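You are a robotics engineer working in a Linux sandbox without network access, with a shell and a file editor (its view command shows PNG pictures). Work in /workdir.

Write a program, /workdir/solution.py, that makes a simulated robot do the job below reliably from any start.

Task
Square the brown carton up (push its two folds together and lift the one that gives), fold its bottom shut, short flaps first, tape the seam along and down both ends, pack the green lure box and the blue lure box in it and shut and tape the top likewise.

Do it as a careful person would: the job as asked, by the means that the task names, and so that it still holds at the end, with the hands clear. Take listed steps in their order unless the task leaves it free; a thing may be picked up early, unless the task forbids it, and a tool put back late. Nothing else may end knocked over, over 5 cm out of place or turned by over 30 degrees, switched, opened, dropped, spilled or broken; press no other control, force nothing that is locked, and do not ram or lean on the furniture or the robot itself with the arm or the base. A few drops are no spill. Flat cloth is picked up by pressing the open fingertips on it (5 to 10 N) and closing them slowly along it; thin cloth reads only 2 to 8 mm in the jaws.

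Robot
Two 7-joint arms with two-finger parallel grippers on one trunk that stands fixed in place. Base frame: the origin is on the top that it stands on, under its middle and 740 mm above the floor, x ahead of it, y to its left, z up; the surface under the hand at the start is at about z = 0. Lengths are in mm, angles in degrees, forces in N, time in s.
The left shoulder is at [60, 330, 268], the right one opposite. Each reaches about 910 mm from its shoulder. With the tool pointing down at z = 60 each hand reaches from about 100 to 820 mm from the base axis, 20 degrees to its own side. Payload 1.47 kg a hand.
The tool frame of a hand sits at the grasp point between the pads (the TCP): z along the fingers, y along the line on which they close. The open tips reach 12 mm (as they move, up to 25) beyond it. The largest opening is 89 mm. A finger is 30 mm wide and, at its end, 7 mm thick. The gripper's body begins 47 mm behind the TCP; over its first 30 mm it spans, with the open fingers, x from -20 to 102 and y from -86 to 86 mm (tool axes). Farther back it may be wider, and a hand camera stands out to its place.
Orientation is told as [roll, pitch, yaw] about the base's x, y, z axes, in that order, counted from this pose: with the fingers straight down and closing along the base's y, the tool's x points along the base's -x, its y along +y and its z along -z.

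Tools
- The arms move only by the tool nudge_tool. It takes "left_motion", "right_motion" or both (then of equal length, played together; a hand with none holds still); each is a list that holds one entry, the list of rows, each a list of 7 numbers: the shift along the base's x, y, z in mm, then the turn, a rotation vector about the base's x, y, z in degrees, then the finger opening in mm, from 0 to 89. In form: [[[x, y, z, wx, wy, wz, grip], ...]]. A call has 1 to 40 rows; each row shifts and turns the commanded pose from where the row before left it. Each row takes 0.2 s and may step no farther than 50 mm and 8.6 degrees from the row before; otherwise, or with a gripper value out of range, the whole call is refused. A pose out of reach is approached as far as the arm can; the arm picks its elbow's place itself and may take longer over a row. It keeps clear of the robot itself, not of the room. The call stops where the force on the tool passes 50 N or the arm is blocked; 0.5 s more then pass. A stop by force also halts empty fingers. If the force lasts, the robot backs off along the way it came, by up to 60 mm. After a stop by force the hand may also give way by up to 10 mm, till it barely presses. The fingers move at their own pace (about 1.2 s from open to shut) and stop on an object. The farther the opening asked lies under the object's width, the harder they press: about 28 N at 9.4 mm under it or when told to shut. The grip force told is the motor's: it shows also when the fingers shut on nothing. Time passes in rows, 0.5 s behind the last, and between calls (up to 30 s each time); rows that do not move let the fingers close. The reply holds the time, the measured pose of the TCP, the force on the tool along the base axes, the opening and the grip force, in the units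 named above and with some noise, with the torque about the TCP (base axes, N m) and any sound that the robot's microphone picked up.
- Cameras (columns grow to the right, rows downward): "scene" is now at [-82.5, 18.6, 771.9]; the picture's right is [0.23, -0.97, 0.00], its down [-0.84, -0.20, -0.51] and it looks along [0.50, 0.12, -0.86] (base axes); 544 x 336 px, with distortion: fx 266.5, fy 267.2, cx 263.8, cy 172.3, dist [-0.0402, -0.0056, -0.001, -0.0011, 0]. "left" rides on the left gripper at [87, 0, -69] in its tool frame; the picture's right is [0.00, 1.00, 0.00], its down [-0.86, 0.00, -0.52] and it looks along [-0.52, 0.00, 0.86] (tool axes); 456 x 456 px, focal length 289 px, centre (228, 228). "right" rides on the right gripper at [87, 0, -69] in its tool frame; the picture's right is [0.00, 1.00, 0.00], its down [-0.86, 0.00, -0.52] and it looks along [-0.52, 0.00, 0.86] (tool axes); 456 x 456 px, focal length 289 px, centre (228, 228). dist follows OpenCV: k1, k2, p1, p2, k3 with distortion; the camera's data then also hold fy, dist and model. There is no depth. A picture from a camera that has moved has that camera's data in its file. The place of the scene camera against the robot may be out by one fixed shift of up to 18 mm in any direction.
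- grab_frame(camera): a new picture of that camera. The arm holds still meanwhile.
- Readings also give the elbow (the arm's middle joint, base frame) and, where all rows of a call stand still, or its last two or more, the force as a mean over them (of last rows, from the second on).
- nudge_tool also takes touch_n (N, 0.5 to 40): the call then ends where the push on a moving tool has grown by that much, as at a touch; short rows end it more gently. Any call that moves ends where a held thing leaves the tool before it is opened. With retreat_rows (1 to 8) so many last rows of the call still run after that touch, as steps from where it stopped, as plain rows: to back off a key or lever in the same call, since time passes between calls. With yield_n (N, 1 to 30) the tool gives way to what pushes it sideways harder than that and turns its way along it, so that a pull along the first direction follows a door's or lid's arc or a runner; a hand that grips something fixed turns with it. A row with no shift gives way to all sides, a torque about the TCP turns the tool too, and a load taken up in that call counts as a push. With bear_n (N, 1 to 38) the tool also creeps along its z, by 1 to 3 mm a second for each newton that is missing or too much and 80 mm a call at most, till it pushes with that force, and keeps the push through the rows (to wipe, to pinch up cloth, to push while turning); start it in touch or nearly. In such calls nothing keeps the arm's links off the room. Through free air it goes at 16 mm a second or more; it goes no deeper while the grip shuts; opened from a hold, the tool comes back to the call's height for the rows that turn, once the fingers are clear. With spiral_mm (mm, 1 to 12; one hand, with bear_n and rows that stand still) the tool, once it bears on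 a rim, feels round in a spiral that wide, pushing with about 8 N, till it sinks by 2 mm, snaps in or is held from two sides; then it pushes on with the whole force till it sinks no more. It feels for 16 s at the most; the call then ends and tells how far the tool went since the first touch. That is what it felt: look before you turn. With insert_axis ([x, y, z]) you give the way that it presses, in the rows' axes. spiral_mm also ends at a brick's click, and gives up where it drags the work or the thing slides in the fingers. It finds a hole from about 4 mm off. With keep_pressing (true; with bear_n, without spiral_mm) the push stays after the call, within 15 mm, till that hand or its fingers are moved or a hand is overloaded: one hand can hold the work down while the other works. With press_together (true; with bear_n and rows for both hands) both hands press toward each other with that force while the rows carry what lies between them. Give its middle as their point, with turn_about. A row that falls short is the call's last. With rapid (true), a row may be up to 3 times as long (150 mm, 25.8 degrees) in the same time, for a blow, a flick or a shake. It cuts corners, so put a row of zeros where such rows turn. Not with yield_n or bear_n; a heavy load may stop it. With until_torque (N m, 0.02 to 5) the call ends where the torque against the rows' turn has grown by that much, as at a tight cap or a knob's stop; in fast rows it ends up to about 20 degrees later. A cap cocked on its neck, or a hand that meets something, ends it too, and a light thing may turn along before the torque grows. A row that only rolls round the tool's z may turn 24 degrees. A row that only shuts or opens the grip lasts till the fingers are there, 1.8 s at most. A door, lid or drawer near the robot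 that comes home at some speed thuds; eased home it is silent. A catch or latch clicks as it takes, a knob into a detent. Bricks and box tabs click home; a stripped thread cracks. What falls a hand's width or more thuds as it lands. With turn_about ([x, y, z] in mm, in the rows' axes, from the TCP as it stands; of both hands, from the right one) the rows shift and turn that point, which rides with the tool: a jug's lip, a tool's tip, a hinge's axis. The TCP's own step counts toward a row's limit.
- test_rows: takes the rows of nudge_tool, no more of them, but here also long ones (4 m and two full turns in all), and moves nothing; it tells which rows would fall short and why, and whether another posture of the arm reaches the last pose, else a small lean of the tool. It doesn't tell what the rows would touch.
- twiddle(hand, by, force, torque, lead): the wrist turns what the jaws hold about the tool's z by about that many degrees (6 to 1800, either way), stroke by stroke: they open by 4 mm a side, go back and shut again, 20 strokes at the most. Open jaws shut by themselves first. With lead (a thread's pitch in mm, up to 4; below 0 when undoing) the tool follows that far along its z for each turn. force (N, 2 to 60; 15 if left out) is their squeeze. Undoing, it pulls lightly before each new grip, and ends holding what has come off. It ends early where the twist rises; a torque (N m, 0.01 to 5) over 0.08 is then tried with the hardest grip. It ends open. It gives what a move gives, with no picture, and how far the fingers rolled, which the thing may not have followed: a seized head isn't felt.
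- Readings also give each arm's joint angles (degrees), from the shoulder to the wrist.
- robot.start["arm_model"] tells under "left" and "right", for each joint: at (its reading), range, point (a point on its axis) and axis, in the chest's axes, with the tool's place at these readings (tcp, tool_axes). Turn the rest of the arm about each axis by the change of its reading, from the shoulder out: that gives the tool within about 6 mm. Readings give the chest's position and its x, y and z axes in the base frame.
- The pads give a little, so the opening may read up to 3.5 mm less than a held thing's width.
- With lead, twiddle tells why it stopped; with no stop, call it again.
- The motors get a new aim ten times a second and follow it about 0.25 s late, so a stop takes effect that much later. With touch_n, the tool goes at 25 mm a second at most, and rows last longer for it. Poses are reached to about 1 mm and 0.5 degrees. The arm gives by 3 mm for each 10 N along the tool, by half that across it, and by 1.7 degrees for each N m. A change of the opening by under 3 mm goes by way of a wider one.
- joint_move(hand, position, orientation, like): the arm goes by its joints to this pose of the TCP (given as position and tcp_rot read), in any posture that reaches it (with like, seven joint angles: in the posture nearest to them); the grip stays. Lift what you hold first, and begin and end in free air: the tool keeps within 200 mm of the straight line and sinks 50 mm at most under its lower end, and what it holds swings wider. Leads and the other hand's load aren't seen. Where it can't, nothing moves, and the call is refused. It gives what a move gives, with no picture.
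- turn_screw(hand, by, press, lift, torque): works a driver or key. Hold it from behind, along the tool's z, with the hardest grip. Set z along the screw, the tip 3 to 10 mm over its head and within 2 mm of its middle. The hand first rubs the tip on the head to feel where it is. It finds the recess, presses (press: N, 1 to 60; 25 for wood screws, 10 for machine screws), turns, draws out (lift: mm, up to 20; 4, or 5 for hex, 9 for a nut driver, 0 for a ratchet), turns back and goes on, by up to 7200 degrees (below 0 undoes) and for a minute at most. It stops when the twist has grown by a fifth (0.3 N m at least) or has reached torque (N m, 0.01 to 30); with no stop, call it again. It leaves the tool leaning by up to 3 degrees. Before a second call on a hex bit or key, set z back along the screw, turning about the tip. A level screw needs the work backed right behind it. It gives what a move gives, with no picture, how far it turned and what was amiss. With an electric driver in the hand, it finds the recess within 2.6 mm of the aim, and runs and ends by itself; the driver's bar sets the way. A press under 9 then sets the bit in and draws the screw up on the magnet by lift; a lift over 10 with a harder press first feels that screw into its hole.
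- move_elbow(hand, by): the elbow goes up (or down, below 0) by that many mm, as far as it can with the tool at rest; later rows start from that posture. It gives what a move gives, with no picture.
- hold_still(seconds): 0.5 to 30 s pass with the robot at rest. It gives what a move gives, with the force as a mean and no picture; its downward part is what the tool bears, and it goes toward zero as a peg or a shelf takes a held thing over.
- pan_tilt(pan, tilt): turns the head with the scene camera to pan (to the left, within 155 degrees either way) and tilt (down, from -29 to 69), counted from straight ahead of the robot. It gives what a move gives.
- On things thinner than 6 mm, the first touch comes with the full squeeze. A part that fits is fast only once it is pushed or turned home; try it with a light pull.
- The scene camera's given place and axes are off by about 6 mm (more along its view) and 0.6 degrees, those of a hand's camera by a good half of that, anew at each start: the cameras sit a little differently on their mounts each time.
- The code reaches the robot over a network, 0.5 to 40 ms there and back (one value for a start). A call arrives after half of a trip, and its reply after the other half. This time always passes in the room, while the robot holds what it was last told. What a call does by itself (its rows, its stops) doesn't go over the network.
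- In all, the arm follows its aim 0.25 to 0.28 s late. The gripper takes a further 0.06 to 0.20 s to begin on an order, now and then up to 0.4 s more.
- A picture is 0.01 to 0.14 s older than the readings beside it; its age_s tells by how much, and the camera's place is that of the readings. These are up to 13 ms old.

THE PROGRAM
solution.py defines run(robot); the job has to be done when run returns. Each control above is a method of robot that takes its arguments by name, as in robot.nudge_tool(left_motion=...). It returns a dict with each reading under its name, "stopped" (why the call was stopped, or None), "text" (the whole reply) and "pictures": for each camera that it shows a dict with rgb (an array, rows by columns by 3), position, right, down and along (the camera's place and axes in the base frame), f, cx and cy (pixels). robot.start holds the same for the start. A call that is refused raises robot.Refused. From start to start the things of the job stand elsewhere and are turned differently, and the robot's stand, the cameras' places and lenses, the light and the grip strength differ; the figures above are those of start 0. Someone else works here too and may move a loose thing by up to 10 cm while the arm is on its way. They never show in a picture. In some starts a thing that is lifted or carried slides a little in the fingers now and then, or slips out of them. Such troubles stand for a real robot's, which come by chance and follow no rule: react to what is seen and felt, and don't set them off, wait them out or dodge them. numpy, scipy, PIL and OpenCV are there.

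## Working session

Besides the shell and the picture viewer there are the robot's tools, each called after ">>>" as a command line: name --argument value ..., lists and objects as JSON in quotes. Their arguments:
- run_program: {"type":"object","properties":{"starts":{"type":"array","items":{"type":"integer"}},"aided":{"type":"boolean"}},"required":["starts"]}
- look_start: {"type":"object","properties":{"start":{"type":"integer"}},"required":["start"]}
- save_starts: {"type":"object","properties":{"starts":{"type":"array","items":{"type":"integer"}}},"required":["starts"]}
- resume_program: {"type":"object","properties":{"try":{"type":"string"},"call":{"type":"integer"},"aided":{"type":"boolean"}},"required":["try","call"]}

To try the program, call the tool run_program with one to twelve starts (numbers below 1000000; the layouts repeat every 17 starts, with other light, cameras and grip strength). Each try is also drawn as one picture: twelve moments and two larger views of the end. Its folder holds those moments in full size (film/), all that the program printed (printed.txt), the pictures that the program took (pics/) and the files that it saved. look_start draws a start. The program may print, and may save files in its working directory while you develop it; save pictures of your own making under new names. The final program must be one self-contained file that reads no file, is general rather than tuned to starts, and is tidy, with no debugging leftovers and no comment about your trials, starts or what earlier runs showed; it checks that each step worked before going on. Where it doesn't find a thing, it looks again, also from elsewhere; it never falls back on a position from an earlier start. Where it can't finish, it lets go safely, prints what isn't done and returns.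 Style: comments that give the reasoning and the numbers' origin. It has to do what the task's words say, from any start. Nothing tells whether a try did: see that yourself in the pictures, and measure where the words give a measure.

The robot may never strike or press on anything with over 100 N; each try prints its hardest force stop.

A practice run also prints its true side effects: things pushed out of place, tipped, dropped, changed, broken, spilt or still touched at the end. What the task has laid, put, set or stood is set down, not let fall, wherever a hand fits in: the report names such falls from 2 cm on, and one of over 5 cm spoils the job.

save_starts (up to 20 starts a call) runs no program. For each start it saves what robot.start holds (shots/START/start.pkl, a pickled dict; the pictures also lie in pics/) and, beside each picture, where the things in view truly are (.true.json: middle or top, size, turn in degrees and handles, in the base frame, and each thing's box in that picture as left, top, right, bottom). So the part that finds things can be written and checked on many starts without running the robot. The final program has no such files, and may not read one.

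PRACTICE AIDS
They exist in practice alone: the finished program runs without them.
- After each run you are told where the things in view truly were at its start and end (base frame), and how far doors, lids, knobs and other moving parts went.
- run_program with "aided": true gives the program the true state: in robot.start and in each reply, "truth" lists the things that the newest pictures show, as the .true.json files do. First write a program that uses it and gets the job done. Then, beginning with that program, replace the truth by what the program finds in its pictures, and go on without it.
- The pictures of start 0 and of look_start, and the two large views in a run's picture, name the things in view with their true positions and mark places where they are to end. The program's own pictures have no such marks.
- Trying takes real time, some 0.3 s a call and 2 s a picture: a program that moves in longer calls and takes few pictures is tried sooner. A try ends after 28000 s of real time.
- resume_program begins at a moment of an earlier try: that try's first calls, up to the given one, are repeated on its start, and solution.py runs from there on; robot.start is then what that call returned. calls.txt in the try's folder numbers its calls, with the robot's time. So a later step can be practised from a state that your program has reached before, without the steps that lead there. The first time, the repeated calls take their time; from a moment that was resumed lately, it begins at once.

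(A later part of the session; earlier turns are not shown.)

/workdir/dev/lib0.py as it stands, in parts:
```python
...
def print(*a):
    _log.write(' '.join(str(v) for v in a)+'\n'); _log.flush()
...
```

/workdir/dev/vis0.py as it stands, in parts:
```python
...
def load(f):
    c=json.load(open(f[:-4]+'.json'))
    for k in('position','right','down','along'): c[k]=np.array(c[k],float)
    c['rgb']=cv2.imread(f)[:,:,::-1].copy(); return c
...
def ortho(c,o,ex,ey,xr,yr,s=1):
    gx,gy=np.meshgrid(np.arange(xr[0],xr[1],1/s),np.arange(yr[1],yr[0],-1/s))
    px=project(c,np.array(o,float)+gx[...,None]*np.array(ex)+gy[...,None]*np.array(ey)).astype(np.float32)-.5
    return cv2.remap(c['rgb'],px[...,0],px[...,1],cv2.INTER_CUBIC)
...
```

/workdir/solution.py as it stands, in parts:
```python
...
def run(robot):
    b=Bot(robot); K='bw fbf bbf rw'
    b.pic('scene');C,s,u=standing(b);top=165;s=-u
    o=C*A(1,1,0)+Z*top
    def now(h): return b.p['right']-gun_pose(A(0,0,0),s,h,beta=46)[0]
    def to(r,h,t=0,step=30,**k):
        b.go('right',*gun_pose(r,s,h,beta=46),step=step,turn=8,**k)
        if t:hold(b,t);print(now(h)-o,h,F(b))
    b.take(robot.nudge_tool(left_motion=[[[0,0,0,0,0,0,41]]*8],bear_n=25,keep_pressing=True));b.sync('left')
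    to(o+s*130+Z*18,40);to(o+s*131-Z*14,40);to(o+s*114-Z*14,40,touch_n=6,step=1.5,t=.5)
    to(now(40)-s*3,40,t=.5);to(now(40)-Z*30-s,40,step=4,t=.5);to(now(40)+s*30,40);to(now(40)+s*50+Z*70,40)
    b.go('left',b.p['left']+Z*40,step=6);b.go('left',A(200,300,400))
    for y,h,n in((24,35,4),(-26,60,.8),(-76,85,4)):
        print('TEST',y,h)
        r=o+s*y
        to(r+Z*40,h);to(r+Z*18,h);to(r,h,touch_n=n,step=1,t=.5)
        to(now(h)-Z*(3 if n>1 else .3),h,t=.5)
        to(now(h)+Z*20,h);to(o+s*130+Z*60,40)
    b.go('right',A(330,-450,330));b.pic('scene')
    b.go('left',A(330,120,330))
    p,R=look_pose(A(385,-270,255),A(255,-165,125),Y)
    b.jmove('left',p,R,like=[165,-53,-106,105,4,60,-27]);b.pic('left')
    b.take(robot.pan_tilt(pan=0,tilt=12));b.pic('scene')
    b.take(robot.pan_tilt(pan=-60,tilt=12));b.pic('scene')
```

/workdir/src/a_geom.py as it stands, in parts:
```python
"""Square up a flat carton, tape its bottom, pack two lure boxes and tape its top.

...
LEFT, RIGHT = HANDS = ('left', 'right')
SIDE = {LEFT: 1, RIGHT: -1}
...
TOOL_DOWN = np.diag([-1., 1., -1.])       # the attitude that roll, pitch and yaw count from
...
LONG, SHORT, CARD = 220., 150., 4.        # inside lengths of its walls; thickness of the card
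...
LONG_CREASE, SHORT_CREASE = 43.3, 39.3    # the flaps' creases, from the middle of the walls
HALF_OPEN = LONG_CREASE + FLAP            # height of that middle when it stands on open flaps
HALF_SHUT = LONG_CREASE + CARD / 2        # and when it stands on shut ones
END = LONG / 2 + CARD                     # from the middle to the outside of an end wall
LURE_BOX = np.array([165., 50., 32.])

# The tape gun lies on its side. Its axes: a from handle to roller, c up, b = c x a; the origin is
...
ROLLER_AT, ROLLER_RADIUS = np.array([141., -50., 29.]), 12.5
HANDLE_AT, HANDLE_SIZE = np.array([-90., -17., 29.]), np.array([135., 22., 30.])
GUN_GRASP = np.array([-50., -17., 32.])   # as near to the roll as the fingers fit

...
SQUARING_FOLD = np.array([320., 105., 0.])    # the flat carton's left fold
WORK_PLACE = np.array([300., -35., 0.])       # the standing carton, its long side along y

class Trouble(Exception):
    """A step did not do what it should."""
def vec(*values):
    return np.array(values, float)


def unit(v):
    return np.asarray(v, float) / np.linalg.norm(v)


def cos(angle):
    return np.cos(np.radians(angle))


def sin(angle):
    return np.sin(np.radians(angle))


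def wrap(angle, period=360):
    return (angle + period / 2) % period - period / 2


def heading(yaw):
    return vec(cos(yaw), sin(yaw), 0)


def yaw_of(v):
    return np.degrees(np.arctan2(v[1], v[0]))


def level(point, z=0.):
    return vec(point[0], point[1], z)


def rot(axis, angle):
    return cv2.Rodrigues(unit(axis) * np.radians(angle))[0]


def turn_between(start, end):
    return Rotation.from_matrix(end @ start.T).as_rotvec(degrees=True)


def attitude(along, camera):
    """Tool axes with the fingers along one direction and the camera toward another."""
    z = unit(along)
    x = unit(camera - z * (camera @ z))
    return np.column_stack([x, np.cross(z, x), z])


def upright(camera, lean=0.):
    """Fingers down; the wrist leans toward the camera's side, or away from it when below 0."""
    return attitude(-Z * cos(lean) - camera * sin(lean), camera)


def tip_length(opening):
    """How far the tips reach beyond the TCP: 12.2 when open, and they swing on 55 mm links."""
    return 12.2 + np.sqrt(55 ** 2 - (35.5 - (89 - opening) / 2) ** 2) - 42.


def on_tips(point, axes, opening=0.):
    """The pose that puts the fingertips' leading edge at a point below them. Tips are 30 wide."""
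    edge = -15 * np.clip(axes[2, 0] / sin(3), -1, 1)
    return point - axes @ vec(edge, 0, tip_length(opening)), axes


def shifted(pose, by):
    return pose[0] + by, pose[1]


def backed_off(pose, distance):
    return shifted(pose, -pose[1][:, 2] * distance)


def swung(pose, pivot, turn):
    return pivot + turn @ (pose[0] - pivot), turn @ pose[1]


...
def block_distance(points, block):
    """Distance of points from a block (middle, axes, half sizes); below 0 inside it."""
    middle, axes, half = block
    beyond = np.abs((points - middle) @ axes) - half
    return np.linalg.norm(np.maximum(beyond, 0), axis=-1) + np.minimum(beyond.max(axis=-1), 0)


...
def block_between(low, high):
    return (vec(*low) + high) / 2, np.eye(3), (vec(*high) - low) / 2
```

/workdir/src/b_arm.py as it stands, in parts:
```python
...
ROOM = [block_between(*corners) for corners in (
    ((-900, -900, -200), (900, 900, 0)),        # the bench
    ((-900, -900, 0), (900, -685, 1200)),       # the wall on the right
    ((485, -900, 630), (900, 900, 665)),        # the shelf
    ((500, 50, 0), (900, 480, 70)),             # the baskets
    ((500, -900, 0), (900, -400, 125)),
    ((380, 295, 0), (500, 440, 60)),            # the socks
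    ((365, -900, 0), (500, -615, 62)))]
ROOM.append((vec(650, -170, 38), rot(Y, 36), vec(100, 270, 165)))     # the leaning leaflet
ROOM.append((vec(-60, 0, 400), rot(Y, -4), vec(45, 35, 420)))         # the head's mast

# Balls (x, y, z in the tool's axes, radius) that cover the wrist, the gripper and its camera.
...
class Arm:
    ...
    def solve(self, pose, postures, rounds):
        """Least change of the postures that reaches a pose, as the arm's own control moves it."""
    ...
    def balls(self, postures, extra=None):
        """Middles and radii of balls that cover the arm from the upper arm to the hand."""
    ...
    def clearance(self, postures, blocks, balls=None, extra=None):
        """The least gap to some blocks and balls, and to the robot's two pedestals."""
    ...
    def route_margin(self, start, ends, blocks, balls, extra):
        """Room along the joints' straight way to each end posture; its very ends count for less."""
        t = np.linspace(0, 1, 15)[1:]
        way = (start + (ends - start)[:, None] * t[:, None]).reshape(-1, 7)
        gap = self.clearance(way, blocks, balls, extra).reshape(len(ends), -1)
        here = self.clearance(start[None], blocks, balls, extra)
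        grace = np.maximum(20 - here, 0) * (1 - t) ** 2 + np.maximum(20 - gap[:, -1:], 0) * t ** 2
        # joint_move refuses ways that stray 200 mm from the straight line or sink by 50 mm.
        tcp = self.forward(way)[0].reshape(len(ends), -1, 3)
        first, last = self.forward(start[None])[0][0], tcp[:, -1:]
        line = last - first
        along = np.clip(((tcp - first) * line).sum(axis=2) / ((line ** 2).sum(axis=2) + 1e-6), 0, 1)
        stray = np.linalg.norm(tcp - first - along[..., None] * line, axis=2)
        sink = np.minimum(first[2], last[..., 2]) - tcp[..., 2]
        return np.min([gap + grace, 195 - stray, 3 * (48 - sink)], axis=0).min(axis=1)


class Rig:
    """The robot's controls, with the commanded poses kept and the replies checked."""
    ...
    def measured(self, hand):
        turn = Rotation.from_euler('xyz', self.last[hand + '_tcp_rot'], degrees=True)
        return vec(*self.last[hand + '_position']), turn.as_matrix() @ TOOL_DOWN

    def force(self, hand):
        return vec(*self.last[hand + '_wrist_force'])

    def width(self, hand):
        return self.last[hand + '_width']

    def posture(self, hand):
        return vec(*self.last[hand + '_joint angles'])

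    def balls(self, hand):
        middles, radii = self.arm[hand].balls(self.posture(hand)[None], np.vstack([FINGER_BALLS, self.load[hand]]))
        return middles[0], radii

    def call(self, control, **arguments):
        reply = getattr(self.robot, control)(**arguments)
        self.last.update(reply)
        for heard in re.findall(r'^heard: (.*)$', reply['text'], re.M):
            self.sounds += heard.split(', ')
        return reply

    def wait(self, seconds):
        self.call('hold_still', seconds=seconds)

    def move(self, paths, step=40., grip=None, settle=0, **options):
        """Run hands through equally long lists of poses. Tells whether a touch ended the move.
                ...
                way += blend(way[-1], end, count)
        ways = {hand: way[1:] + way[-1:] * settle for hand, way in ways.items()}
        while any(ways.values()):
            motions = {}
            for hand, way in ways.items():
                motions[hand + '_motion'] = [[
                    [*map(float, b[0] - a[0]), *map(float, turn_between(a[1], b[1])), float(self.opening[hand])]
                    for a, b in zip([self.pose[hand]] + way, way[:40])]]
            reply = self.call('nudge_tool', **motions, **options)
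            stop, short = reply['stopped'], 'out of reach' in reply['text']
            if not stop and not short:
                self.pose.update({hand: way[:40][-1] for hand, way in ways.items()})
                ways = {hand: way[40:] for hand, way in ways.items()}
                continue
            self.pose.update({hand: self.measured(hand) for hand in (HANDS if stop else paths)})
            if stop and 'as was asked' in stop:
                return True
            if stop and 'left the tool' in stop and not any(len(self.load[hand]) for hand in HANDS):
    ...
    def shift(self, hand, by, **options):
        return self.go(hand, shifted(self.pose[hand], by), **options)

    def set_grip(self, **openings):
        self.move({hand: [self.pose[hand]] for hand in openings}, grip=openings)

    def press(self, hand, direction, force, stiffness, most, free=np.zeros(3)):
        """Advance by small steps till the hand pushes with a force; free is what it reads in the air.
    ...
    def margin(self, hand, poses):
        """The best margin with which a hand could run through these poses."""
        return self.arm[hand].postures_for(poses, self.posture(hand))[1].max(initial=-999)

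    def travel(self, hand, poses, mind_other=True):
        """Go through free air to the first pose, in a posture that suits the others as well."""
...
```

```bash
cd /workdir; cut -c1-220 runs/036_start12/log.txt | head -40; echo; cut -c1-220 runs/031_start12/log.txt | head -40; echo; cut -c1-200 runs/030_start12/log.txt; echo; cut -c1-200 runs/045_start12/log.txt
```

```text
   reach left [ 45. -44.  -2. 142.   7.  74. 131.] {'lim': 28, 'clr': 137, 'why': 'basket', 'err': 0.1, 'jump': 6}
   reach right [ -9. -58.  15. 145.  24.  92.  90.] {'lim': 19, 'clr': 94, 'why': 'base', 'err': 0.1, 'jump': 5}
      T 176.6 bbf:-1.2 bw:91.1@[334,-56,119] fbf:1.3 lbf:85.8 rbf:84.6
   reach right [ 14.  -4.  22. 107.  10.  88.  35.] {'lim': 48, 'clr': 15, 'why': 'other', 'err': 0.0, 'jump': 5}
   reach left [ 66. -20.  17. 124.  -9.  73. -97.] {'lim': 45, 'clr': 29, 'why': 'other', 'err': 0.0, 'jump': 5}
30 [-8.0, 0.3, 0.5] [8.7, 0.3, 0.5]
      T 189.6 bbf:22.2 bw:90.3@[333,-57,119] fbf:25.7 lbf:85.8 rbf:84.6
78 [-4.9, -0.5, 3.2] [3.6, -1.0, 3.8]
      T 192.0 bbf:74.1 bw:90.0@[334,-56,119] fbf:74.3 lbf:88.7 rbf:88.7
35 [0.5, 0.2, -0.2] [0.1, 0.8, 0.9]
      T 197.7 bbf:40.7 bw:90.2@[334,-57,119] fbf:40.8 lbf:86.1 rbf:86.1
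      T 201.0 bbf:40.7 bw:90.2@[334,-57,119] fbf:40.8 lbf:86.1 rbf:86.1
   reach left [  7.  12.  66. 104. -12.  71. 165.] {'lim': 4, 'clr': 14, 'why': 'other', 'err': 0.1, 'jump': 4}
[over] t=207.5 
     left [256.0, -134.9, 264.3] [0.1, 0.0, -91.2] F [-0.9, 0.2, 0.0] M [-0.03, 0.0, 0.02] w 59.7 0.1 q [5, 12, 67, 104, -12, 71, 165]
   !! stopped in row 15 (left hand): the held thing left the tool; the commanded pose is now the measured  []
p[256.0, -136.4, 200.3] F[0.4, 2.3, 6.9] M[0.09, 0.01, -0.02] w41.3 stopped in row 15 (left hand): the held thing left the tool; 
      T 212.7 bbf:76.8 bw:90.2@[334,-57,119] fbf:77.0 lbf:88.9 rbf:88.9
p[257.3, -136.8, 190.0] F[-0.7, 1.7, 7.9] M[0.1, 0.05, -0.09] w39.6 stopped in row 7 (left hand): the force on the tool changed  
      T 214.7 bbf:87.0 bw:90.2@[335,-57,119] fbf:87.7 lbf:89.5 rbf:89.5
   reach right [ -75.  -41.  -47.  170.    9.   57. -117.] {'lim': 7, 'clr': 5, 'why': 'gun', 'err': 0.3, 'jump': 14}
[gun] t=218.7 
     right [88.5, -543.3, 118.5] [-0.1, 40.1, -179.0] F [-0.9, 0.1, -0.5] M [0.03, 0.01, 0.01] w 54.8 0.1 q [-74, -42, -48, 169, 8, 57, -116]
[grip] t=222.0 
     right [127.6, -542.6, 31.4] [0.1, 40.1, -179.0] F [-1.5, 0.0, -0.3] M [0.03, 0.08, -0.07] w 22.0 26.4 q [-40, -26, -72, 174, 26, 30, -132]
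[lift] t=224.5 
     right [187.0, -482.6, 251.8] [0.2, 39.5, -178.9] F [-0.7, -0.1, -4.9] M [-0.1, 0.31, -0.03] w 22.0 27.1 q [-73, -78, -19, 170, 20, 80, -81]

      T 106.6 bw:111.6@[360,-52,146] lbf:-5.9 lw:68.4@[243,52,146] rw:68.4@[323,-157,142]
[down] t=108.9 stopped in row 9 (left hand): the force on the tool changed by as much as was asked; the commanded pose now li
     left [273.4, 56.4, 244.8] [9.3, -60.5, 171.3] F [-0.2, -0.9, 0.2] M [0.07, 0.06, 0.02] w 3.5 24.2 q [66, 19, -40, 105, 35, 117, 16]
      T 108.9 bw:112.6@[361,-53,123] lbf:-4.7 lw:67.4@[243,51,121] rw:67.4@[326,-157,121]
   reach right [ 44. -32.  -8. 132.  -5.  80.  38.] {'lim': 24, 'clr': 57, 'why': 'other', 'err': 0.0, 'jump': 5}
[pinch] t=115.6 
     right [324.7, -157.9, 225.2] [0.0, 0.0, 179.8] F [-0.4, 1.1, 0.5] M [0.12, -0.02, -0.1] w 3.6 24.1 q [41, -30, -7, 145, -3, 65, 36]
      T 115.6 bw:112.4@[361,-53,123] lw:67.6@[243,50,121] rw:67.6@[326,-157,121]
100 p[291.2, 62.9, 244.5] F[0.8, -0.1, 0.2] M[0.0, 0.09, 0.0] w3.5   p[221.7, -163.6, 224.8] F[0.8, 0.6, -0.2] M[0.05, 0.07, -0.11] w3.6  
      T 118.3 bw:80.4@[318,-54,122]
130 p[306.8, 38.7, 245.2] F[-1.1, -1.1, -1.3] M[-0.02, -0.02, 0.01] w3.5   p[134.3, -140.4, 225.4] F[1.7, 1.2, -0.2] M[0.06, 0.01, -0.15] w3.6  
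      T 121.1 bw:50.5@[282,-57,123]
p[134.5, -140.5, 225.4] F[1.6, 1.4, 0.1] M[0.1, -0.05, -0.13] w3.6  
90 p[286.5, 64.5, 244.6] F[0.2, -1.0, 0.0] M[-0.02, 0.0, 0.07] w3.5   p[254.0, -166.3, 225.1] F[0.2, -0.3, -0.4] M[0.09, -0.04, -0.06] w3.6  
      T 145.0 bw:89.9@[332,-54,122]
      T 146.6 bw:90.7@[334,-55,119] lbf:-1.3 lw:89.3@[256,58,119] rbf:-0.2 rw:89.3@[257,-166,119]
      T 147.7 bw:90.7@[334,-55,119] lbf:-1.3 lw:89.3@[256,58,119] rbf:-0.2 rw:89.3@[257,-166,119]
      T 158.3 bw:90.7@[334,-55,119]

      T bw:91.8@[329,-126,192] lbf:1.2@[291,97,113] lw:88.2@[329,94,189]
p[206.6, 94.2, 144.4] F[-0.1, 0.1, -0.9] M[0.08, 0.11, 0.01] w3.8  
      T bw:90.0@[352,-136,231] lbf:-3.1@[262,83,218] lw:90.0@[342,84,245] rw:90.0@[250,-134,122]
p[223.3, 80.9, 299.5] F[0.9, 0.4, -1.2] M[0.09, 0.06, 0.0] w3.8  
      T bw:110.0@[394,-133,183] lbf:-5.8@[244,70,245] lw:70.0@[320,73,208] rw:70.0@[244,-131,178]
p[274.5, 67.5, 330.0] F[0.1, -0.3, -1.1] M[0.07, -0.03, 0.02] w3.8  
      T bw:110.3@[395,-132,184] lbf:-5.8@[244,70,244] lw:69.7@[320,73,208] rw:69.7@[245,-131,179]
p[274.0, 67.6, 329.9] F[-0.9, -0.1, -1.0] M[0.08, 0.0, -0.01] w3.8  

   SND heard: rip
[  -2.5 -121.2  -14.4] 40 p[255.1, -302.8, 298.9] F[0.4, -3.2, -4.5] M[-0.84, 0.01, 0.01] w22.3  
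[  -2.5 -118.2  -14.4] 40 p[255.7, -301.6, 298.7] F[-1.2, -8.2, -4.3] M[-1.47, -0.01, 0.06] w22.8  
   SND heard: rip, rip
[  -2.4 -117.2  -44.4] 40 p[256.4, -300.3, 268.8] F[-0.2, -9.6, -2.7] M[-1.59, 0.06, 0.02] w22.8  
   SND heard: snap
   !! stopped in row 3 (left hand): the held thing left the tool; the commanded pose is now the measured o []
TEST 24 35
   SND heard: rip
[ -0.4 -24.4  10.6] 35 p[257.1, -217.5, 313.4] F[0.1, 0.0, -1.5] M[0.08, -0.01, -0.05] w21.8  
[ -0.4 -24.4   7.6] 35 p[257.4, -217.5, 311.0] F[-0.2, 0.2, 3.2] M[0.59, -0.02, -0.04] w21.8  
   SND heard: snap
TEST -26 60
[ 0.4 26.9 13.5] 60 p[259.3, -95.7, 360.4] F[-0.3, -0.2, -4.2] M[-0.26, 0.04, -0.01] w21.8  
[ 0.4 26.9 13.2] 60 p[259.7, -96.1, 360.2] F[0.2, 0.1, -3.3] M[-0.23, -0.02, 0.0] w21.8  
TEST -76 85
   SND heard: rip
[ 1.3 75.3 13.1] 85 p[261.9, 36.3, 371.2] F[0.1, 0.0, -3.4] M[-0.13, 0.0, 0.0] w21.8  
[ 1.3 75.3 10.1] 85 p[261.5, 36.7, 371.0] F[0.4, -0.4, 3.1] M[-0.22, 0.03, 0.0] w21.8  
   SND heard: snap
```

```bash
cd /workdir; python3 - <<'E'
import sys; sys.path.insert(0,'dev')
from vis0 import *
ims=[]
for n in (0,3,5,10,11,16):
    c=load(f'shots/{n}/pics/000_scene.png')
    im=ortho(c,(0,0,0),(0,-1,0),(1,0,0),(-560,720),(-150,620),.5)
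    im=np.clip(im[:,:,::-1]*1.5,0,255).astype(np.uint8).copy()
    for y in range(-500,701,100):
        cv2.line(im,(int((y+560)*.5),0),(int((y+560)*.5),400),(0,120,120),1); cv2.putText(im,str(-y),(int((y+560)*.5)-10,380),0,.35,(0,255,255))
    for x in range(-100,601,100):
        cv2.line(im,(0,int((620-x)*.5)),(640,int((620-x)*.5)),(0,120,120),1); cv2.putText(im,str(x),(0,int((620-x)*.5)),0,.35,(0,255,255))
    ims.append(im)
cv2.imwrite('v/a.png',np.vstack([np.hstack(ims[i:i+2]) for i in (0,2,4)]))
import json
for n in range(17):
    T=json.load(open(f'shots/{n}/pics/000_scene.true.json'))['things']
    print(n,[(t['name'][:6],t['centre'][:2],t.get('yaw')) for t in T if t['name'] in('carton leaflet','red sock','washing basket')], [ (t['top'],t['yaw']) for t in T if 'inside' in t['name']])
E
```

```text
0 [('carton', [585.0, -163.0], -86.0), ('red so', [437.0, 363.0], None), ('washin', [622.0, 264.0], -90.0), ('red so', [420.0, -670.0], None)] [([203.0, -73.0, 79.0], -3.0)]
1 [('carton', [569.0, -143.0], -90.0), ('red so', [437.0, 363.0], None), ('washin', [622.0, 264.0], -90.0), ('red so', [420.0, -670.0], None)] [([190.0, -74.0, 79.0], -63.0)]
2 [('red so', [437.0, 363.0], None), ('washin', [622.0, 264.0], -90.0), ('carton', [620.0, -151.0], -90.0)] [([87.0, -77.0, 79.0], -90.0)]
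3 [('carton', [550.0, -220.0], -93.0), ('red so', [437.0, 313.0], None), ('washin', [622.0, 214.0], -90.0)] [([87.0, -140.0, 79.0], -102.0)]
4 [('washin', [622.0, 264.0], -90.0), ('red so', [437.0, 363.0], None), ('carton', [551.0, -158.0], -83.0)] [([177.0, -76.0, 79.0], -80.0)]
5 [('red so', [437.0, 363.0], None), ('carton', [620.0, -151.0], -90.0), ('washin', [622.0, 264.0], -90.0)] [([87.0, -77.0, 79.0], -90.0)]
6 [('red so', [437.0, 363.0], None), ('carton', [576.0, -156.0], -81.0), ('washin', [622.0, 264.0], -90.0)] [([194.0, -87.0, 79.0], -88.0)]
7 [('carton', [596.0, -173.0], -96.0), ('red so', [437.0, 363.0], None), ('washin', [622.0, 264.0], -90.0)] [([113.0, -149.0, 79.0], -72.0)]
8 [('carton', [617.0, -185.0], -91.0), ('red so', [437.0, 363.0], None), ('washin', [622.0, 264.0], -90.0)] [([133.0, -132.0, 79.0], -69.0)]
9 [('carton', [574.0, -167.0], -93.0), ('red so', [437.0, 363.0], None), ('washin', [622.0, 264.0], -90.0)] [([112.0, -154.0, 79.0], -100.0)]
10 [('carton', [584.0, -113.0], -91.0)] [([93.0, -15.0, 79.0], -86.0)]
11 [('carton', [565.0, -162.0], -87.0), ('red so', [437.0, 363.0], None), ('washin', [622.0, 264.0], -90.0)] [([112.0, -88.0, 79.0], -114.0)]
12 [('carton', [584.0, -159.0], -89.0), ('red so', [437.0, 363.0], None), ('washin', [622.0, 264.0], -90.0), ('red so', [420.0, -670.0], None)] [([129.0, -136.0, 79.0], -67.0)]
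13 [('red so', [437.0, 313.0], None), ('washin', [622.0, 214.0], -90.0), ('carton', [583.0, -216.0], -82.0)] [([121.0, -77.0, 79.0], -73.0)]
14 [('carton', [589.0, -159.0], -94.0), ('red so', [437.0, 363.0], None), ('washin', [622.0, 264.0], -90.0)] [([92.0, -118.0, 79.0], -103.0)]
15 [('carton', [610.0, -163.0], -94.0), ('red so', [437.0, 363.0], None), ('washin', [622.0, 264.0], -90.0)] [([122.0, -149.0, 79.0], -98.0)]
16 [('carton', [556.0, -166.0], -92.0), ('red so', [437.0, 363.0], None), ('washin', [622.0, 264.0], -90.0)] [([117.0, -91.0, 79.0], -107.0)]
```

View /workdir/v/a.png

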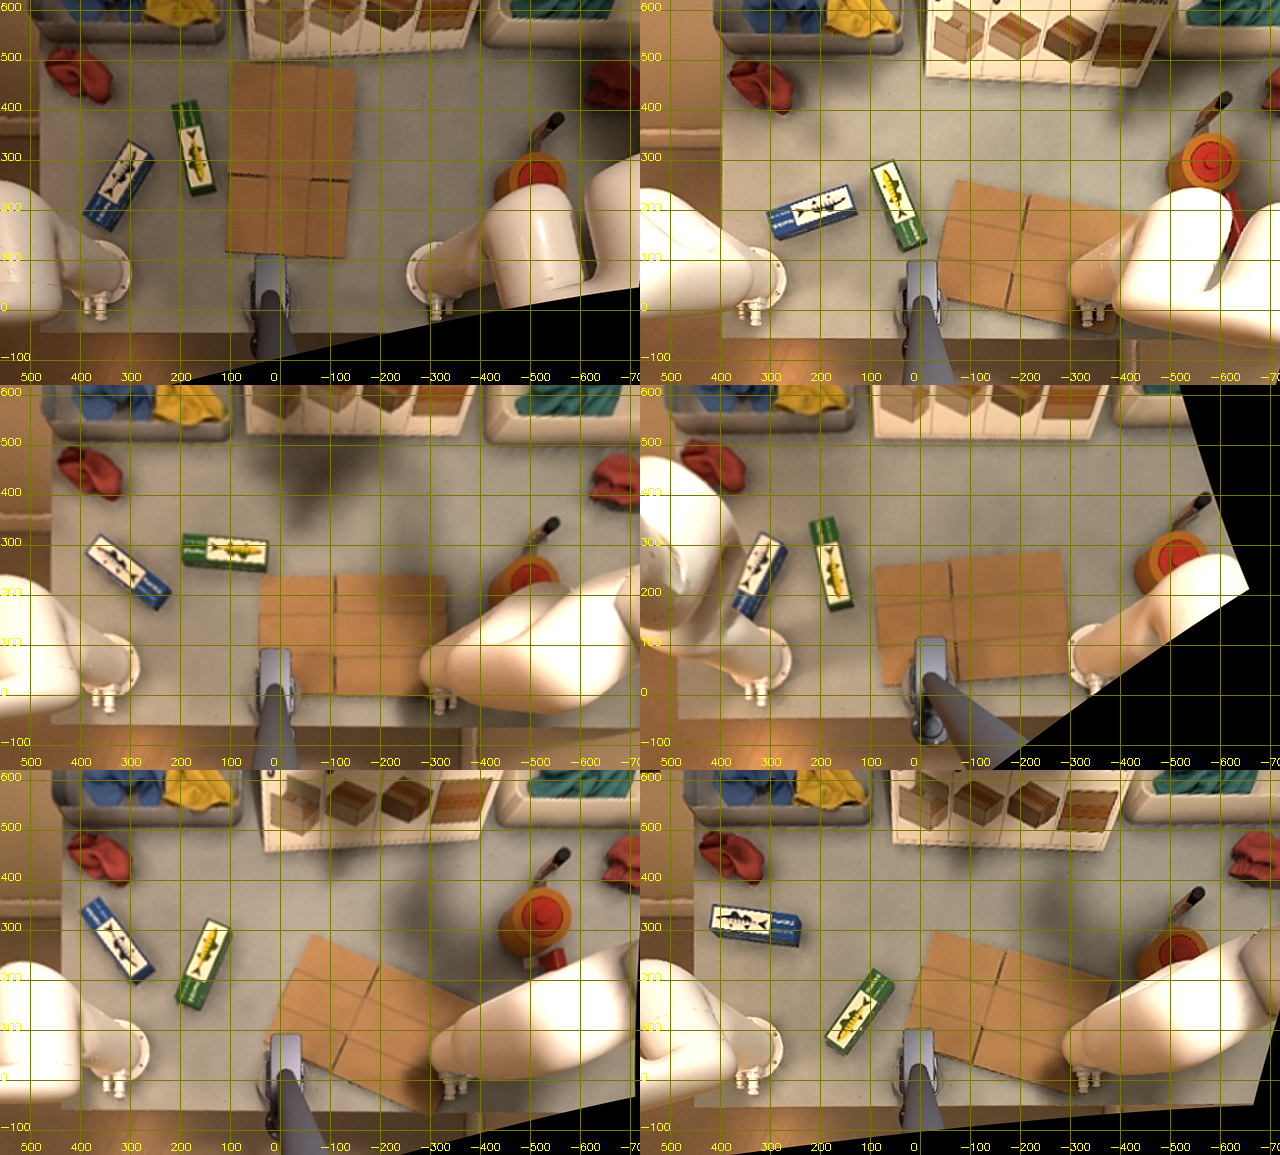

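```bash
cd /workdir/src; python3 - <<'E'
s=open('b_arm.py').read()
s=s.replace("((500, 50, 0), (900, 480, 70)),             # the baskets","((500, 30, 0), (900, 480, 70)),             # the baskets")
s=s.replace("((380, 295, 0), (500, 440, 60)),            # the socks","((380, 250, 0), (500, 440, 60)),            # the socks")
s=s.replace("""ROOM.append((vec(650, -170, 38), rot(Y, 36), vec(100, 270, 165)))     # the leaning leaflet
ROOM.append((vec(-60, 0, 400), rot(Y, -4), vec(45, 35, 420)))         # the head's mast
""","""ROOM.append((vec(620, -170, 75), rot(Y, 36), vec(100, 270, 165)))     # the leaning leaflet
ROOM.append((vec(-45, 0, 400), rot(Y, -4), vec(45, 35, 420)))         # the head's mast
""")
open('b_arm.py','w').write(s)
s=open('a_geom.py').read()
s+='''

class Carton:
    """The standing carton: its middle on the bench, its long direction (to the left), its waist's height."""

    def __init__(self, middle, along, waist):
        self.middle, self.along, self.waist = level(middle), unit(level(along)), waist
        self.ahead = np.cross(self.along, Z)
        self.top = waist + HALF_SHUT

    def at(self, ahead, along, height):
        return self.middle + self.ahead * ahead + self.along * along + Z * height

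    def block(self, top):
        return self.at(0, 0, top / 2), np.column_stack([self.ahead, self.along, Z]), vec(SHORT / 2 + CARD, END, top / 2)

    def on_flap(self, outward, axes, angle, radius, opening=0., aside=0.):
        """The pose in which the fingertips touch an upper flap from outside, folded in by an angle.

        radius counts from the crease, aside along it (to the left of a long flap, ahead on a short one)."""
        if abs(outward @ self.along) > .5:
            crease = self.at(aside, 0, self.waist + SHORT_CREASE) + outward * (LONG + CARD) / 2
        else:
            crease = self.at(0, aside, self.waist + LONG_CREASE) + outward * (SHORT + CARD) / 2
        up, out = Z * cos(angle) - outward * sin(angle), Z * sin(angle) + outward * cos(angle)
        tips = np.array([axes @ vec(x, y * (7 + opening / 2), tip_length(opening)) for x in (-15, 15) for y in (-1, 1)])
        depth = tips @ out
        share = np.exp((depth.min() - depth) / 3)       # the touch passes smoothly from edge to edge
        tcp = crease + up * radius - share @ tips / share.sum()
        return tcp + out * (CARD / 2 - ((tcp + tips - crease) @ out).min()), axes


def lure_block(middle, along):
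    return level(middle, LURE_BOX[2] / 2), np.column_stack([along, np.cross(Z, along), Z]), LURE_BOX / 2


def flat_block(fold, across):
    """The flat carton from the middle of its left fold and the direction from its right fold to that."""
    return (level(fold - across * FLAT / 2, 6), np.column_stack([np.cross(across, Z), across, Z]),
            vec(HALF_OPEN, FLAT / 2, 6))


def rim(block):
    """Points round a lying block's outline, 10 mm over the bench."""
    t = np.linspace(-1, 1, 13)
    square = np.vstack([np.column_stack([t, 0 * t + side, 0 * t]) for side in (-1, 1)])
    points = block[0] + (np.vstack([square, square[:, [1, 0, 2]]]) * block[2]) @ block[1].T
    return points * vec(1, 1, 0) + Z * 10


def gap_between(one, other):
    return min(block_distance(rim(one), other).min(), block_distance(level(other[0], 10), one))
'''
s=s.replace("LURE_BOX = np","FLAT = LONG + SHORT                       # from fold to fold while it is flat\nLURE_BOX = np")
open('a_geom.py','w').write(s)
E
cat > d_job.py <<'E'

# ---------------------------------------------------------------------------------------------
# The job
# ---------------------------------------------------------------------------------------------

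# Out of the other arm's way and of the head camera's view of the work.
REST = {LEFT: (vec(300, 450, 330), upright(X)), RIGHT: (vec(340, -480, 340), upright(X))}

# The bench that the carton and the hands round it need; the second block is under the left camera
# while that hand leans back from the rising wall.
WORK_AREA = [block_between((170, -330, 0), (470, 135, 60)), block_between((280, 135, 0), (360, 275, 60))]

HOLD_FORCE = 25.       # holds the carton against the roller's push on an end wall
ROLLER_FORCE = 7.5     # tape takes from 4 N on
TAIL = 62.             # how far the roller runs down each end


class Job:
    def __init__(self, robot):
        self.rig = Rig(robot)
        self.eyes = Eyes(self.rig)
        self.gun_place = None
        self.gun_in_hand = None

    def rest(self, *hands):
        for hand in hands:
            self.rig.travel(hand, [REST[hand]])

    def tare(self, hand):
        """What a hand reads in free air, with whatever it holds."""
        self.rig.go(hand, self.rig.pose[hand], settle=3)
        return self.rig.force(hand)

    def survey(self):
        rig = self.rig
        rig.call('pan_tilt', pan=0, tilt=62)
        self.rest(*sorted(HANDS, key=lambda hand: -SIDE[hand] * rig.pose[hand][0][1], reverse=True))
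        self.eyes.survey()

    # ----- the lure boxes -----

    def lure_grasps(self, middle, along):
        """Ways to take a lure box: (hand, camera direction, lean), the more upright first."""
        return [(hand, along * sign, lean) for lean in (0, 14, 26) for hand in HANDS for sign in (1, -1)]

    @staticmethod
    def on_lure(middle, camera, lean):
        """The pose that holds a lure box near its top. The hand is 62 wide behind and 102 on the camera's
        side, and so is set off along the box to stand centred over it, as it must in the carton."""
        return middle + camera * (1.55 * lean - 21) + Z * (20 + .1 * lean), upright(camera, -lean)

    def take_lure(self, name, goal, goal_along, height):
        """Grip a lure box so that it can be put down at a goal. Tells the hand and that last pose."""
        rig = self.rig
        middle, along = self.eyes.lure(name)
        best = None
        for hand, camera, lean in self.lure_grasps(middle, along):
            grasp = self.on_lure(middle, camera, lean)
            for end_camera in (goal_along, -goal_along):
                end = self.on_lure(goal, end_camera, lean)
                way = [shifted(grasp, Z * 110), grasp, shifted(grasp, Z * height), shifted(end, Z * height), end]
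                merit = min(rig.margin(hand, way), 30) - .3 * lean - .03 * np.linalg.norm(turn_between(grasp[1], end[1]))
                if best is None or merit > best[0]:
                    best = merit, hand, way
            if best[0] > 24:
                break
        _, hand, way = best
        rig.travel(hand, way)
        rig.go(hand, shifted(way[1], Z * 45), grip=80)
        rig.go(hand, way[1], step=15)
        rig.set_grip(**{hand: 0})
        if abs(rig.width(hand) - LURE_BOX[1]) > 6:
            raise Trouble(f'the {name} lure box is not in the fingers')
        del rig.things[name]
        return hand, way[-1]

    def put_lure(self, hand, end, opening):
        rig = self.rig
        rig.go(hand, shifted(end, Z * 12), step=20)
        if not rig.go(hand, shifted(end, -Z * 8), step=2.5, touch_n=3):
            raise Trouble('the lure box found no ground')
        rig.set_grip(**{hand: opening})

    def parking_place(self, name, sweep):
        """The nearest place on the left where a lure box is in nobody's way."""
        here = self.rig.things[name]
        others = [block for other, block in self.rig.things.items() if other != name]
        others.append(block_between((-5, 265, 0), (125, 395, 200)))      # the left arm's foot
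        places = [lure_block(vec(x, y, 0), heading(yaw))
                  for x in range(110, 311, 20) for y in range(170, 351, 15) for yaw in (0, 30, 60, 90, 120, 150)]
        places.sort(key=lambda place: np.linalg.norm(place[0] - here[0]) + 60 * (1 - abs(place[1][:, 0] @ here[1][:, 0])))
        for place in places:
            if (rim(place)[:, 1].max() < 385 and all(gap_between(place, block) > 6 for block in WORK_AREA + sweep)
                    and all(gap_between(place, block) > 26 for block in others + ROOM[5:6])):
                return place[0], place[1][:, 0]
        raise Trouble(f'there is no room to set the {name} lure box aside')

    def make_room(self):
        """Set aside the lure boxes that lie where the carton will be dragged and worked on."""
        rig = self.rig
        for _ in range(4):
            sweep = [flat_block(*place) for place in self.drag_way(*self.eyes.flat(), 10)]
            in_the_way = [name for name in LURES if min(gap_between(rig.things[name], block) for block in WORK_AREA + sweep) < 0]
            if not in_the_way:
                return
            name = max(in_the_way, key=lambda name: rig.things[name][0][1])
            goal, along = self.parking_place(name, sweep)
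            hand, end = self.take_lure(name, goal, along, 42)
            rig.shift(hand, Z * 42, step=20)
            rig.go(hand, shifted(end, Z * 42), step=30)
            self.put_lure(hand, end, 75)
            rig.shift(hand, Z * 110)
            rig.things[name] = lure_block(goal, along)
            self.rest(hand)
            self.eyes.lure(name)
        raise Trouble('the lure boxes stay in the way')

    # ----- squaring the carton up -----

    def drag_way(self, fold, across, count):
        """Places (left fold, direction) that the flat carton passes on its way to be squared.

        It turns about the fingers, and keeps back where a corner would swing into the leaflet."""
        turn = wrap(90 - yaw_of(across))
        start, end = fold - across * DRAG_AT, SQUARING_FOLD - Y * DRAG_AT
        way = []
        for t in np.linspace(0, 1, count + 1):
            direction = rot(Z, turn * t) @ across
            fold_now = start + (end - start) * t + direction * DRAG_AT
            beyond = rim(flat_block(fold_now, direction))[:, 0].max() - SQUARING_FOLD[0] - HALF_OPEN
            way.append((fold_now - X * max(beyond, 0) * (t > 0), direction))
        return way

    def place_flat(self):
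        """Slide the flat carton under two fingertips to where both hands can work on its folds."""
        rig = self.rig
        for attempt in range(5):
            fold, across = self.eyes.flat()
            if np.linalg.norm(fold - SQUARING_FOLD) < 15 and abs(wrap(90 - yaw_of(across))) < 4:
                return
            way = self.drag_way(fold, across, 10)
            options = [[on_tips(place - direction * DRAG_AT + Z * 13, upright(direction * sign), 89) for place, direction in way]
                       for sign in (-1, 1)]
            poses = max(options, key=lambda poses: rig.margin(LEFT, [shifted(poses[0], Z * 110)] + poses))
            rig.travel(LEFT, [shifted(poses[0], Z * 110)] + poses)
            rig.go(LEFT, shifted(poses[0], Z * 8), grip=89)
            if not rig.go(LEFT, shifted(poses[0], -Z * 14), step=3, touch_n=3):
                raise Trouble('the fingers did not meet the carton')
            rig.go(LEFT, *[(level(tcp, rig.pose[LEFT][0][2]), axes) for tcp, axes in poses[1:]], step=15, bear_n=8)
            rig.pose[LEFT] = rig.measured(LEFT)
            rig.shift(LEFT, Z * 120)
            self.rest(LEFT)
        raise Trouble('the flat carton does not slide into place')

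    def square_up(self):
        """The left fingers stop the left fold; the right ones push the other, which gives, and lift it."""
        rig = self.rig
        fold, across = self.eyes.flat()

        def edge_at(point, axes):
            return point - axes @ vec(-15, 0, tip_length(0)), axes

        def lifted(angle):
            """The right fold swings about the crease 150 away; the fingers stay pressed into it by the bite."""
            bite = np.interp(angle, (2, 6, 14, 30, 80, 110), (19, 19, 9, 5, 5, 0))
            radius = np.interp(angle, (80, 120), (SHORT, SHORT - 15))
            return across * (bite - radius * cos(angle) - CARD * sin(angle)) + Z * radius * sin(angle)

        def swing(*angles):
            rig.go(RIGHT, *[shifted(touch, across * 19 + lifted(angle) - lifted(2)) for angle in np.hstack(angles)])

        stop = edge_at(fold + Z * 2, upright(across, 2))
        leant = [edge_at(fold + Z * (1 + 30 * sin(lean)), upright(across, lean)) for lean in range(6, 27, 4)]
        pusher = edge_at(fold - across * FLAT + Z, upright(-across, -3))
        rig.set_grip(left=0, right=0)
        before = {LEFT: shifted(stop, across * 12), RIGHT: shifted(pusher, -across * 12)}
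        rig.travel(LEFT, [shifted(before[LEFT], Z * 130), stop] + leant)
        rig.travel(RIGHT, [shifted(before[RIGHT], Z * 130), pusher] + [
            shifted(pusher, lifted(angle) - lifted(0)) for angle in (30, 60, 98)], mind_other=False)
        rig.move({hand: [shifted(before[hand], Z * 8), before[hand]] for hand in HANDS}, step=25)
        rig.go(LEFT, stop, step=5)
        if not rig.shift(RIGHT, across * 30, step=3, touch_n=8):
            raise Trouble('the fingers did not meet the folds')
        touch = rig.pose[RIGHT]
        rig.shift(RIGHT, across * 19, step=3)
        swing(np.linspace(3, 8, 7), np.linspace(10.5, 55, 17))
        rig.go(LEFT, *leant)       # the left wall is coming up where the hand was
        swing(np.linspace(58, 98, 15))
        rig.wait(30)               # creases that are held past square spring back less
        swing(np.linspace(95, 30, 23))
        rig.move({RIGHT: [shifted(rig.pose[RIGHT], (Z - across) * 30), shifted(rig.pose[RIGHT], Z * 170 - across * 50)],
                  LEFT: [shifted(rig.pose[LEFT], (Z + across) * 30), (fold + across * 60 + Z * 200, upright(across))]})
        self.rest(RIGHT, LEFT)

    def stand_up(self):
        """Take the opened carton by a bottom flap and stand it bottom up."""
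        rig = self.rig
        fold, across, opened = self.eyes.lying()
        if opened < 30:
            raise Trouble('the carton did not open')
        ahead = np.cross(across, Z)
        crease = fold + (Z - across) * CARD / 2
        # The hand comes down at 62 degrees onto the flap's end, so that it is still above the carton
        # after a quarter turn. Its body cannot lean with the wall by more than 32 degrees.
        square = attitude(ahead * cos(62) - Z * sin(62), Z)
        square_at = crease - ahead * (HALF_OPEN - 7) + Z * 103
        pinch = swung((square_at, square), crease, rot(ahead, 90 - opened))[0], rot(ahead, min(90 - opened, 32)) @ square
        righted = [swung((square_at, square), crease, rot(ahead, lean)) for lean in np.linspace(min(90 - opened, 32), 0, 6)]
        middle, aim = crease - across * (LONG - CARD) / 2 + Z * (SHORT - CARD) / 2, vec(250, WORK_PLACE[1], 0)
        turned = []
        for t in np.linspace(0, 1, 13):
            place = level(middle + (aim - middle) * t, np.interp(t, (0, .5, 1), (115, 200, 200)))
            turn = rot(Z, wrap(90 - yaw_of(across)) * t) @ rot(across, 90 * t)
            turned.append((place + turn @ (square_at - middle), turn @ square))
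        # Hanging from one flap, the carton droops by 6 degrees.
        hanging = swung(turned[-1], turned[-1][0] - Z * 80, rot(X, -5.8))
        hanging = level(hanging[0], 2 * HALF_OPEN + 22), hanging[1]
        above = shifted(backed_off(pinch, 80), Z * 40)
        rig.set_grip(left=65)
        rig.travel(LEFT, [above, pinch] + righted + turned + [hanging])
        rig.go(LEFT, backed_off(pinch, 50))
        rig.go(LEFT, pinch, step=15)
        rig.set_grip(left=0)
        if not 2 < rig.width(LEFT) < 7:
            raise Trouble('the flap is not in the fingers')
        rig.things.pop('carton', None)
        rig.go(LEFT, *righted, *turned, hanging)
        if not rig.shift(LEFT, -Z * 45, step=4, touch_n=2):
            raise Trouble('the carton found no ground')

    def set_square(self):
        """The carton still stands as a rhomboid: shear it past square by its end flaps till it stays."""
        rig = self.rig
        left_end, right_end = self.eyes.end_walls()
        span, skew = np.linalg.norm(right_end - left_end), -yaw_of(right_end - left_end)
        pinch = level(right_end, 2 * HALF_OPEN - 13), upright(X)
        held = rig.pose[LEFT]

        def sheared(angle, middle_x):
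            half = heading(-angle) * span / 2
            middle = vec(middle_x, WORK_PLACE[1], 0)
            return shifted(held, level(middle - half - left_end)), shifted(pinch, level(middle + half - right_end))

        def shear(angles, places):
            left, right = zip(*[sheared(angle, x) for angle, x in zip(angles, places)])
            rig.move({LEFT: left, RIGHT: right})

        rig.set_grip(right=89)
        rig.travel(RIGHT, [shifted(pinch, Z * 90), pinch, sheared(130, 230)[1], sheared(90, WORK_PLACE[0])[1]], mind_other=False)
        rig.go(RIGHT, pinch, step=20)
        rig.set_grip(right=0)
        if not 2 < rig.width(RIGHT) < 7:
            raise Trouble('the flap is not in the fingers')
        shear(np.linspace(skew, 130, 22), np.linspace((left_end[0] + right_end[0]) / 2, 230, 22))
        rig.wait(20)
        shear(np.linspace(130, 90, 14), np.linspace(230, WORK_PLACE[0], 14))
        rig.set_grip(left=50, right=50)
        rig.move({LEFT: [shifted(rig.pose[LEFT], vec(20, 0, 100))], RIGHT: [shifted(rig.pose[RIGHT], Z * 100)]})
        rig.things['carton'] = Carton(WORK_PLACE, Y, HALF_OPEN).block(2 * HALF_OPEN)
        self.rest(RIGHT, LEFT)

    # ----- the flaps -----

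    def fold_pair(self, carton, outward, lean, opening, radius, angle, back):
        """Fold two facing flaps at once, so that the pushes cancel and the light carton stays put."""
        rig = self.rig

        def at(hand, angle):
            return carton.on_flap(outward[hand], upright(outward[hand], lean), angle, radius, opening)

        rig.set_grip(left=opening, right=opening)
        for hand in (RIGHT, LEFT):
            rig.travel(hand, [shifted(at(hand, 0), outward[hand] * 20 + Z * 70), at(hand, 0), at(hand, angle)])
        rig.move({hand: [shifted(at(hand, 0), outward[hand] * 15)]
                  + [at(hand, a) for a in np.arange(0, angle + 1, 6)] for hand in HANDS})
        rig.wait(3)
        rig.move({hand: [at(hand, a) for a in np.linspace(angle, back, 8)]
                  + [shifted(at(hand, back), outward[hand] * 30 + Z * 100)] for hand in HANDS})

    def fold_bottom(self):
        carton = self.eyes.standing(HALF_OPEN)
        # Creases give back 65 degrees, and the long flaps jam on short ones that stand up by over 5.
        self.fold_pair(carton, {LEFT: carton.along, RIGHT: -carton.along}, 12, 0, 52, 150, 65)
        self.rest(RIGHT, LEFT)
        carton = self.eyes.standing(HALF_OPEN)
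        self.fold_pair(carton, {LEFT: -carton.ahead, RIGHT: carton.ahead}, 14, 60, 48, 78, 35)
        self.rest(RIGHT, LEFT)

    def fold_top(self):
        """The goods leave no room to fold the short flaps past flat, so they spring up again unless
        the left hand holds them down until the far long flap lies over them."""
        rig = self.rig
        carton = self.eyes.standing(HALF_SHUT)
        along, ahead = carton.along, carton.ahead

        def holder(angle):      # its left finger folds the left flap; at the end its right one is on the other
            tips = carton.at(-10, (LONG + CARD) / 2 - 64 * sin(angle) - 44.5 + 2 * cos(angle),
                             carton.waist + SHORT_CREASE + 64 * cos(angle) + 2 * sin(angle))
            return on_tips(tips, upright(ahead, -20), 89)

        def short(angle):
            return carton.on_flap(-along, upright(-along, 30), angle, np.interp(angle, (0, 97), (52, 38)), aside=35)

        def far(angle):
            return carton.on_flap(ahead, upright(ahead, 28), angle, 52, aside=-70)

        def near(angle):
            return carton.on_flap(-ahead, upright(ahead, -20), angle, 55, 60, aside=40)

        rig.set_grip(left=89, right=0)
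        rig.travel(LEFT, [shifted(holder(0), along * 15 + Z * 80), holder(0), holder(97)])
        rig.travel(RIGHT, [shifted(short(0), Z * 80 - along * 20), short(0), short(97)])
        rig.move({LEFT: [shifted(holder(0), along * 15)] + [holder(a) for a in np.linspace(0, 45, 9)],
                  RIGHT: [shifted(short(0), -along * 15)] + [short(a) for a in np.linspace(0, 45, 9)]})
        rig.go(RIGHT, *[short(a) for a in np.linspace(50, 93, 9)])
        rig.go(LEFT, *[holder(a) for a in np.linspace(50, 93, 9)])
        rig.go(RIGHT, shifted(short(93), Z * 25 - along * 10), shifted(short(93), Z * 140 - along * 70), step=25)
        rig.press(LEFT, -Z, HOLD_FORCE, 3, 30)
        self.eyes.debug()
        rig.travel(RIGHT, [shifted(far(0), ahead * 20 + Z * 70), far(0), far(50)], mind_other=False)
        rig.go(RIGHT, shifted(far(0), ahead * 15), *[far(a) for a in np.linspace(0, 54, 10)])
        self.eyes.debug()
        rig.go(LEFT, shifted(rig.pose[LEFT], Z * 20 - ahead * 7), shifted(rig.pose[LEFT], Z * 110 - ahead * 35 + along * 40), step=15)
        rig.go(RIGHT, *[far(a) for a in np.linspace(60, 88, 6)])
        rig.press(RIGHT, -Z, 18, 3, 20)
        self.eyes.debug()
        rig.go(LEFT, shifted(near(0), Z * 50 - ahead * 15), shifted(near(0), -ahead * 15), grip=60)
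        rig.go(LEFT, *[near(a) for a in np.linspace(0, 90, 16)])
        rig.wait(10)
        self.eyes.debug()
        rig.move({hand: [flap(a) for a in np.linspace(85, 35, 8)] + [shifted(flap(35), outward * 20 + Z * 100)]
                  for hand, flap, outward in ((LEFT, near, -ahead), (RIGHT, far, ahead))})
        self.rest(RIGHT, LEFT)

    # ----- taping -----

    def take_gun(self):
        rig = self.rig
        origin, forward = self.eyes.gun()
        gun = np.column_stack([forward, np.cross(Z, forward), Z])
        grasp = origin + gun @ GUN_GRASP, gun @ rot(Y, -40) @ attitude(-Z, X)
        rig.set_grip(right=55)
        rig.travel(RIGHT, [shifted(backed_off(grasp, 60), Z * 40), grasp, shifted(grasp, vec(40, 40, 200))])
        rig.go(RIGHT, backed_off(grasp, 50), grasp, step=20)
        rig.set_grip(right=0)
        if abs(rig.width(RIGHT) - HANDLE_SIZE[1]) > 4:
            raise Trouble('the tape gun is not in the fingers')
        self.gun_place = grasp
        del rig.things['gun']
        rig.shift(RIGHT, vec(40, 40, 200), step=30)
        axes = (rot(Y, -46) @ attitude(-Z, X)).T
        self.gun_in_hand = -axes @ GUN_GRASP, axes
        rig.load[RIGHT] = np.array([[*(self.gun_in_hand[0] + axes @ vec(*at)), radius] for *at, radius in GUN_BALLS])

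    def return_gun(self):
        rig = self.rig
        origin, axes = self.gun_in_hand
        lying = self.gun_place[1] @ (rot(Y, -40) @ attitude(-Z, X)).T
        tool = lying @ axes.T
        end = self.gun_place[0] - lying @ GUN_GRASP - tool @ origin, tool
        rig.travel(RIGHT, [shifted(end, vec(40, 40, 200)), shifted(end, Z * 20), end, backed_off(end, 50)])
        rig.go(RIGHT, shifted(end, Z * 20), step=30)
        free = self.tare(RIGHT)
        rig.press(RIGHT, -Z, 5, 1, 45, free)
        rig.load[RIGHT] = np.empty((0, 4))
        rig.set_grip(right=55)
        rig.go(RIGHT, backed_off(rig.pose[RIGHT], 50), shifted(backed_off(rig.pose[RIGHT], 60), Z * 60), step=25)
        self.rest(RIGHT)
        self.eyes.gun()

    def roller_at(self, point, way, rise):
        """The right hand's pose for the roller's middle at a point, the handle risen so far from the way ahead."""
        forward, axle = -way * cos(rise) - Z * sin(rise), np.cross(Z, way)
        gun = np.column_stack([forward, np.cross(axle, forward), axle])
        origin, axes = self.gun_in_hand
        tool = gun @ axes.T
        return point - tool @ (origin + axes @ ROLLER_AT), tool

    def tape(self, waist):
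        """One strip from right under the left end's top, along the seam and down the right end."""
        rig = self.rig
        self.take_gun()
        carton = self.eyes.standing(waist)
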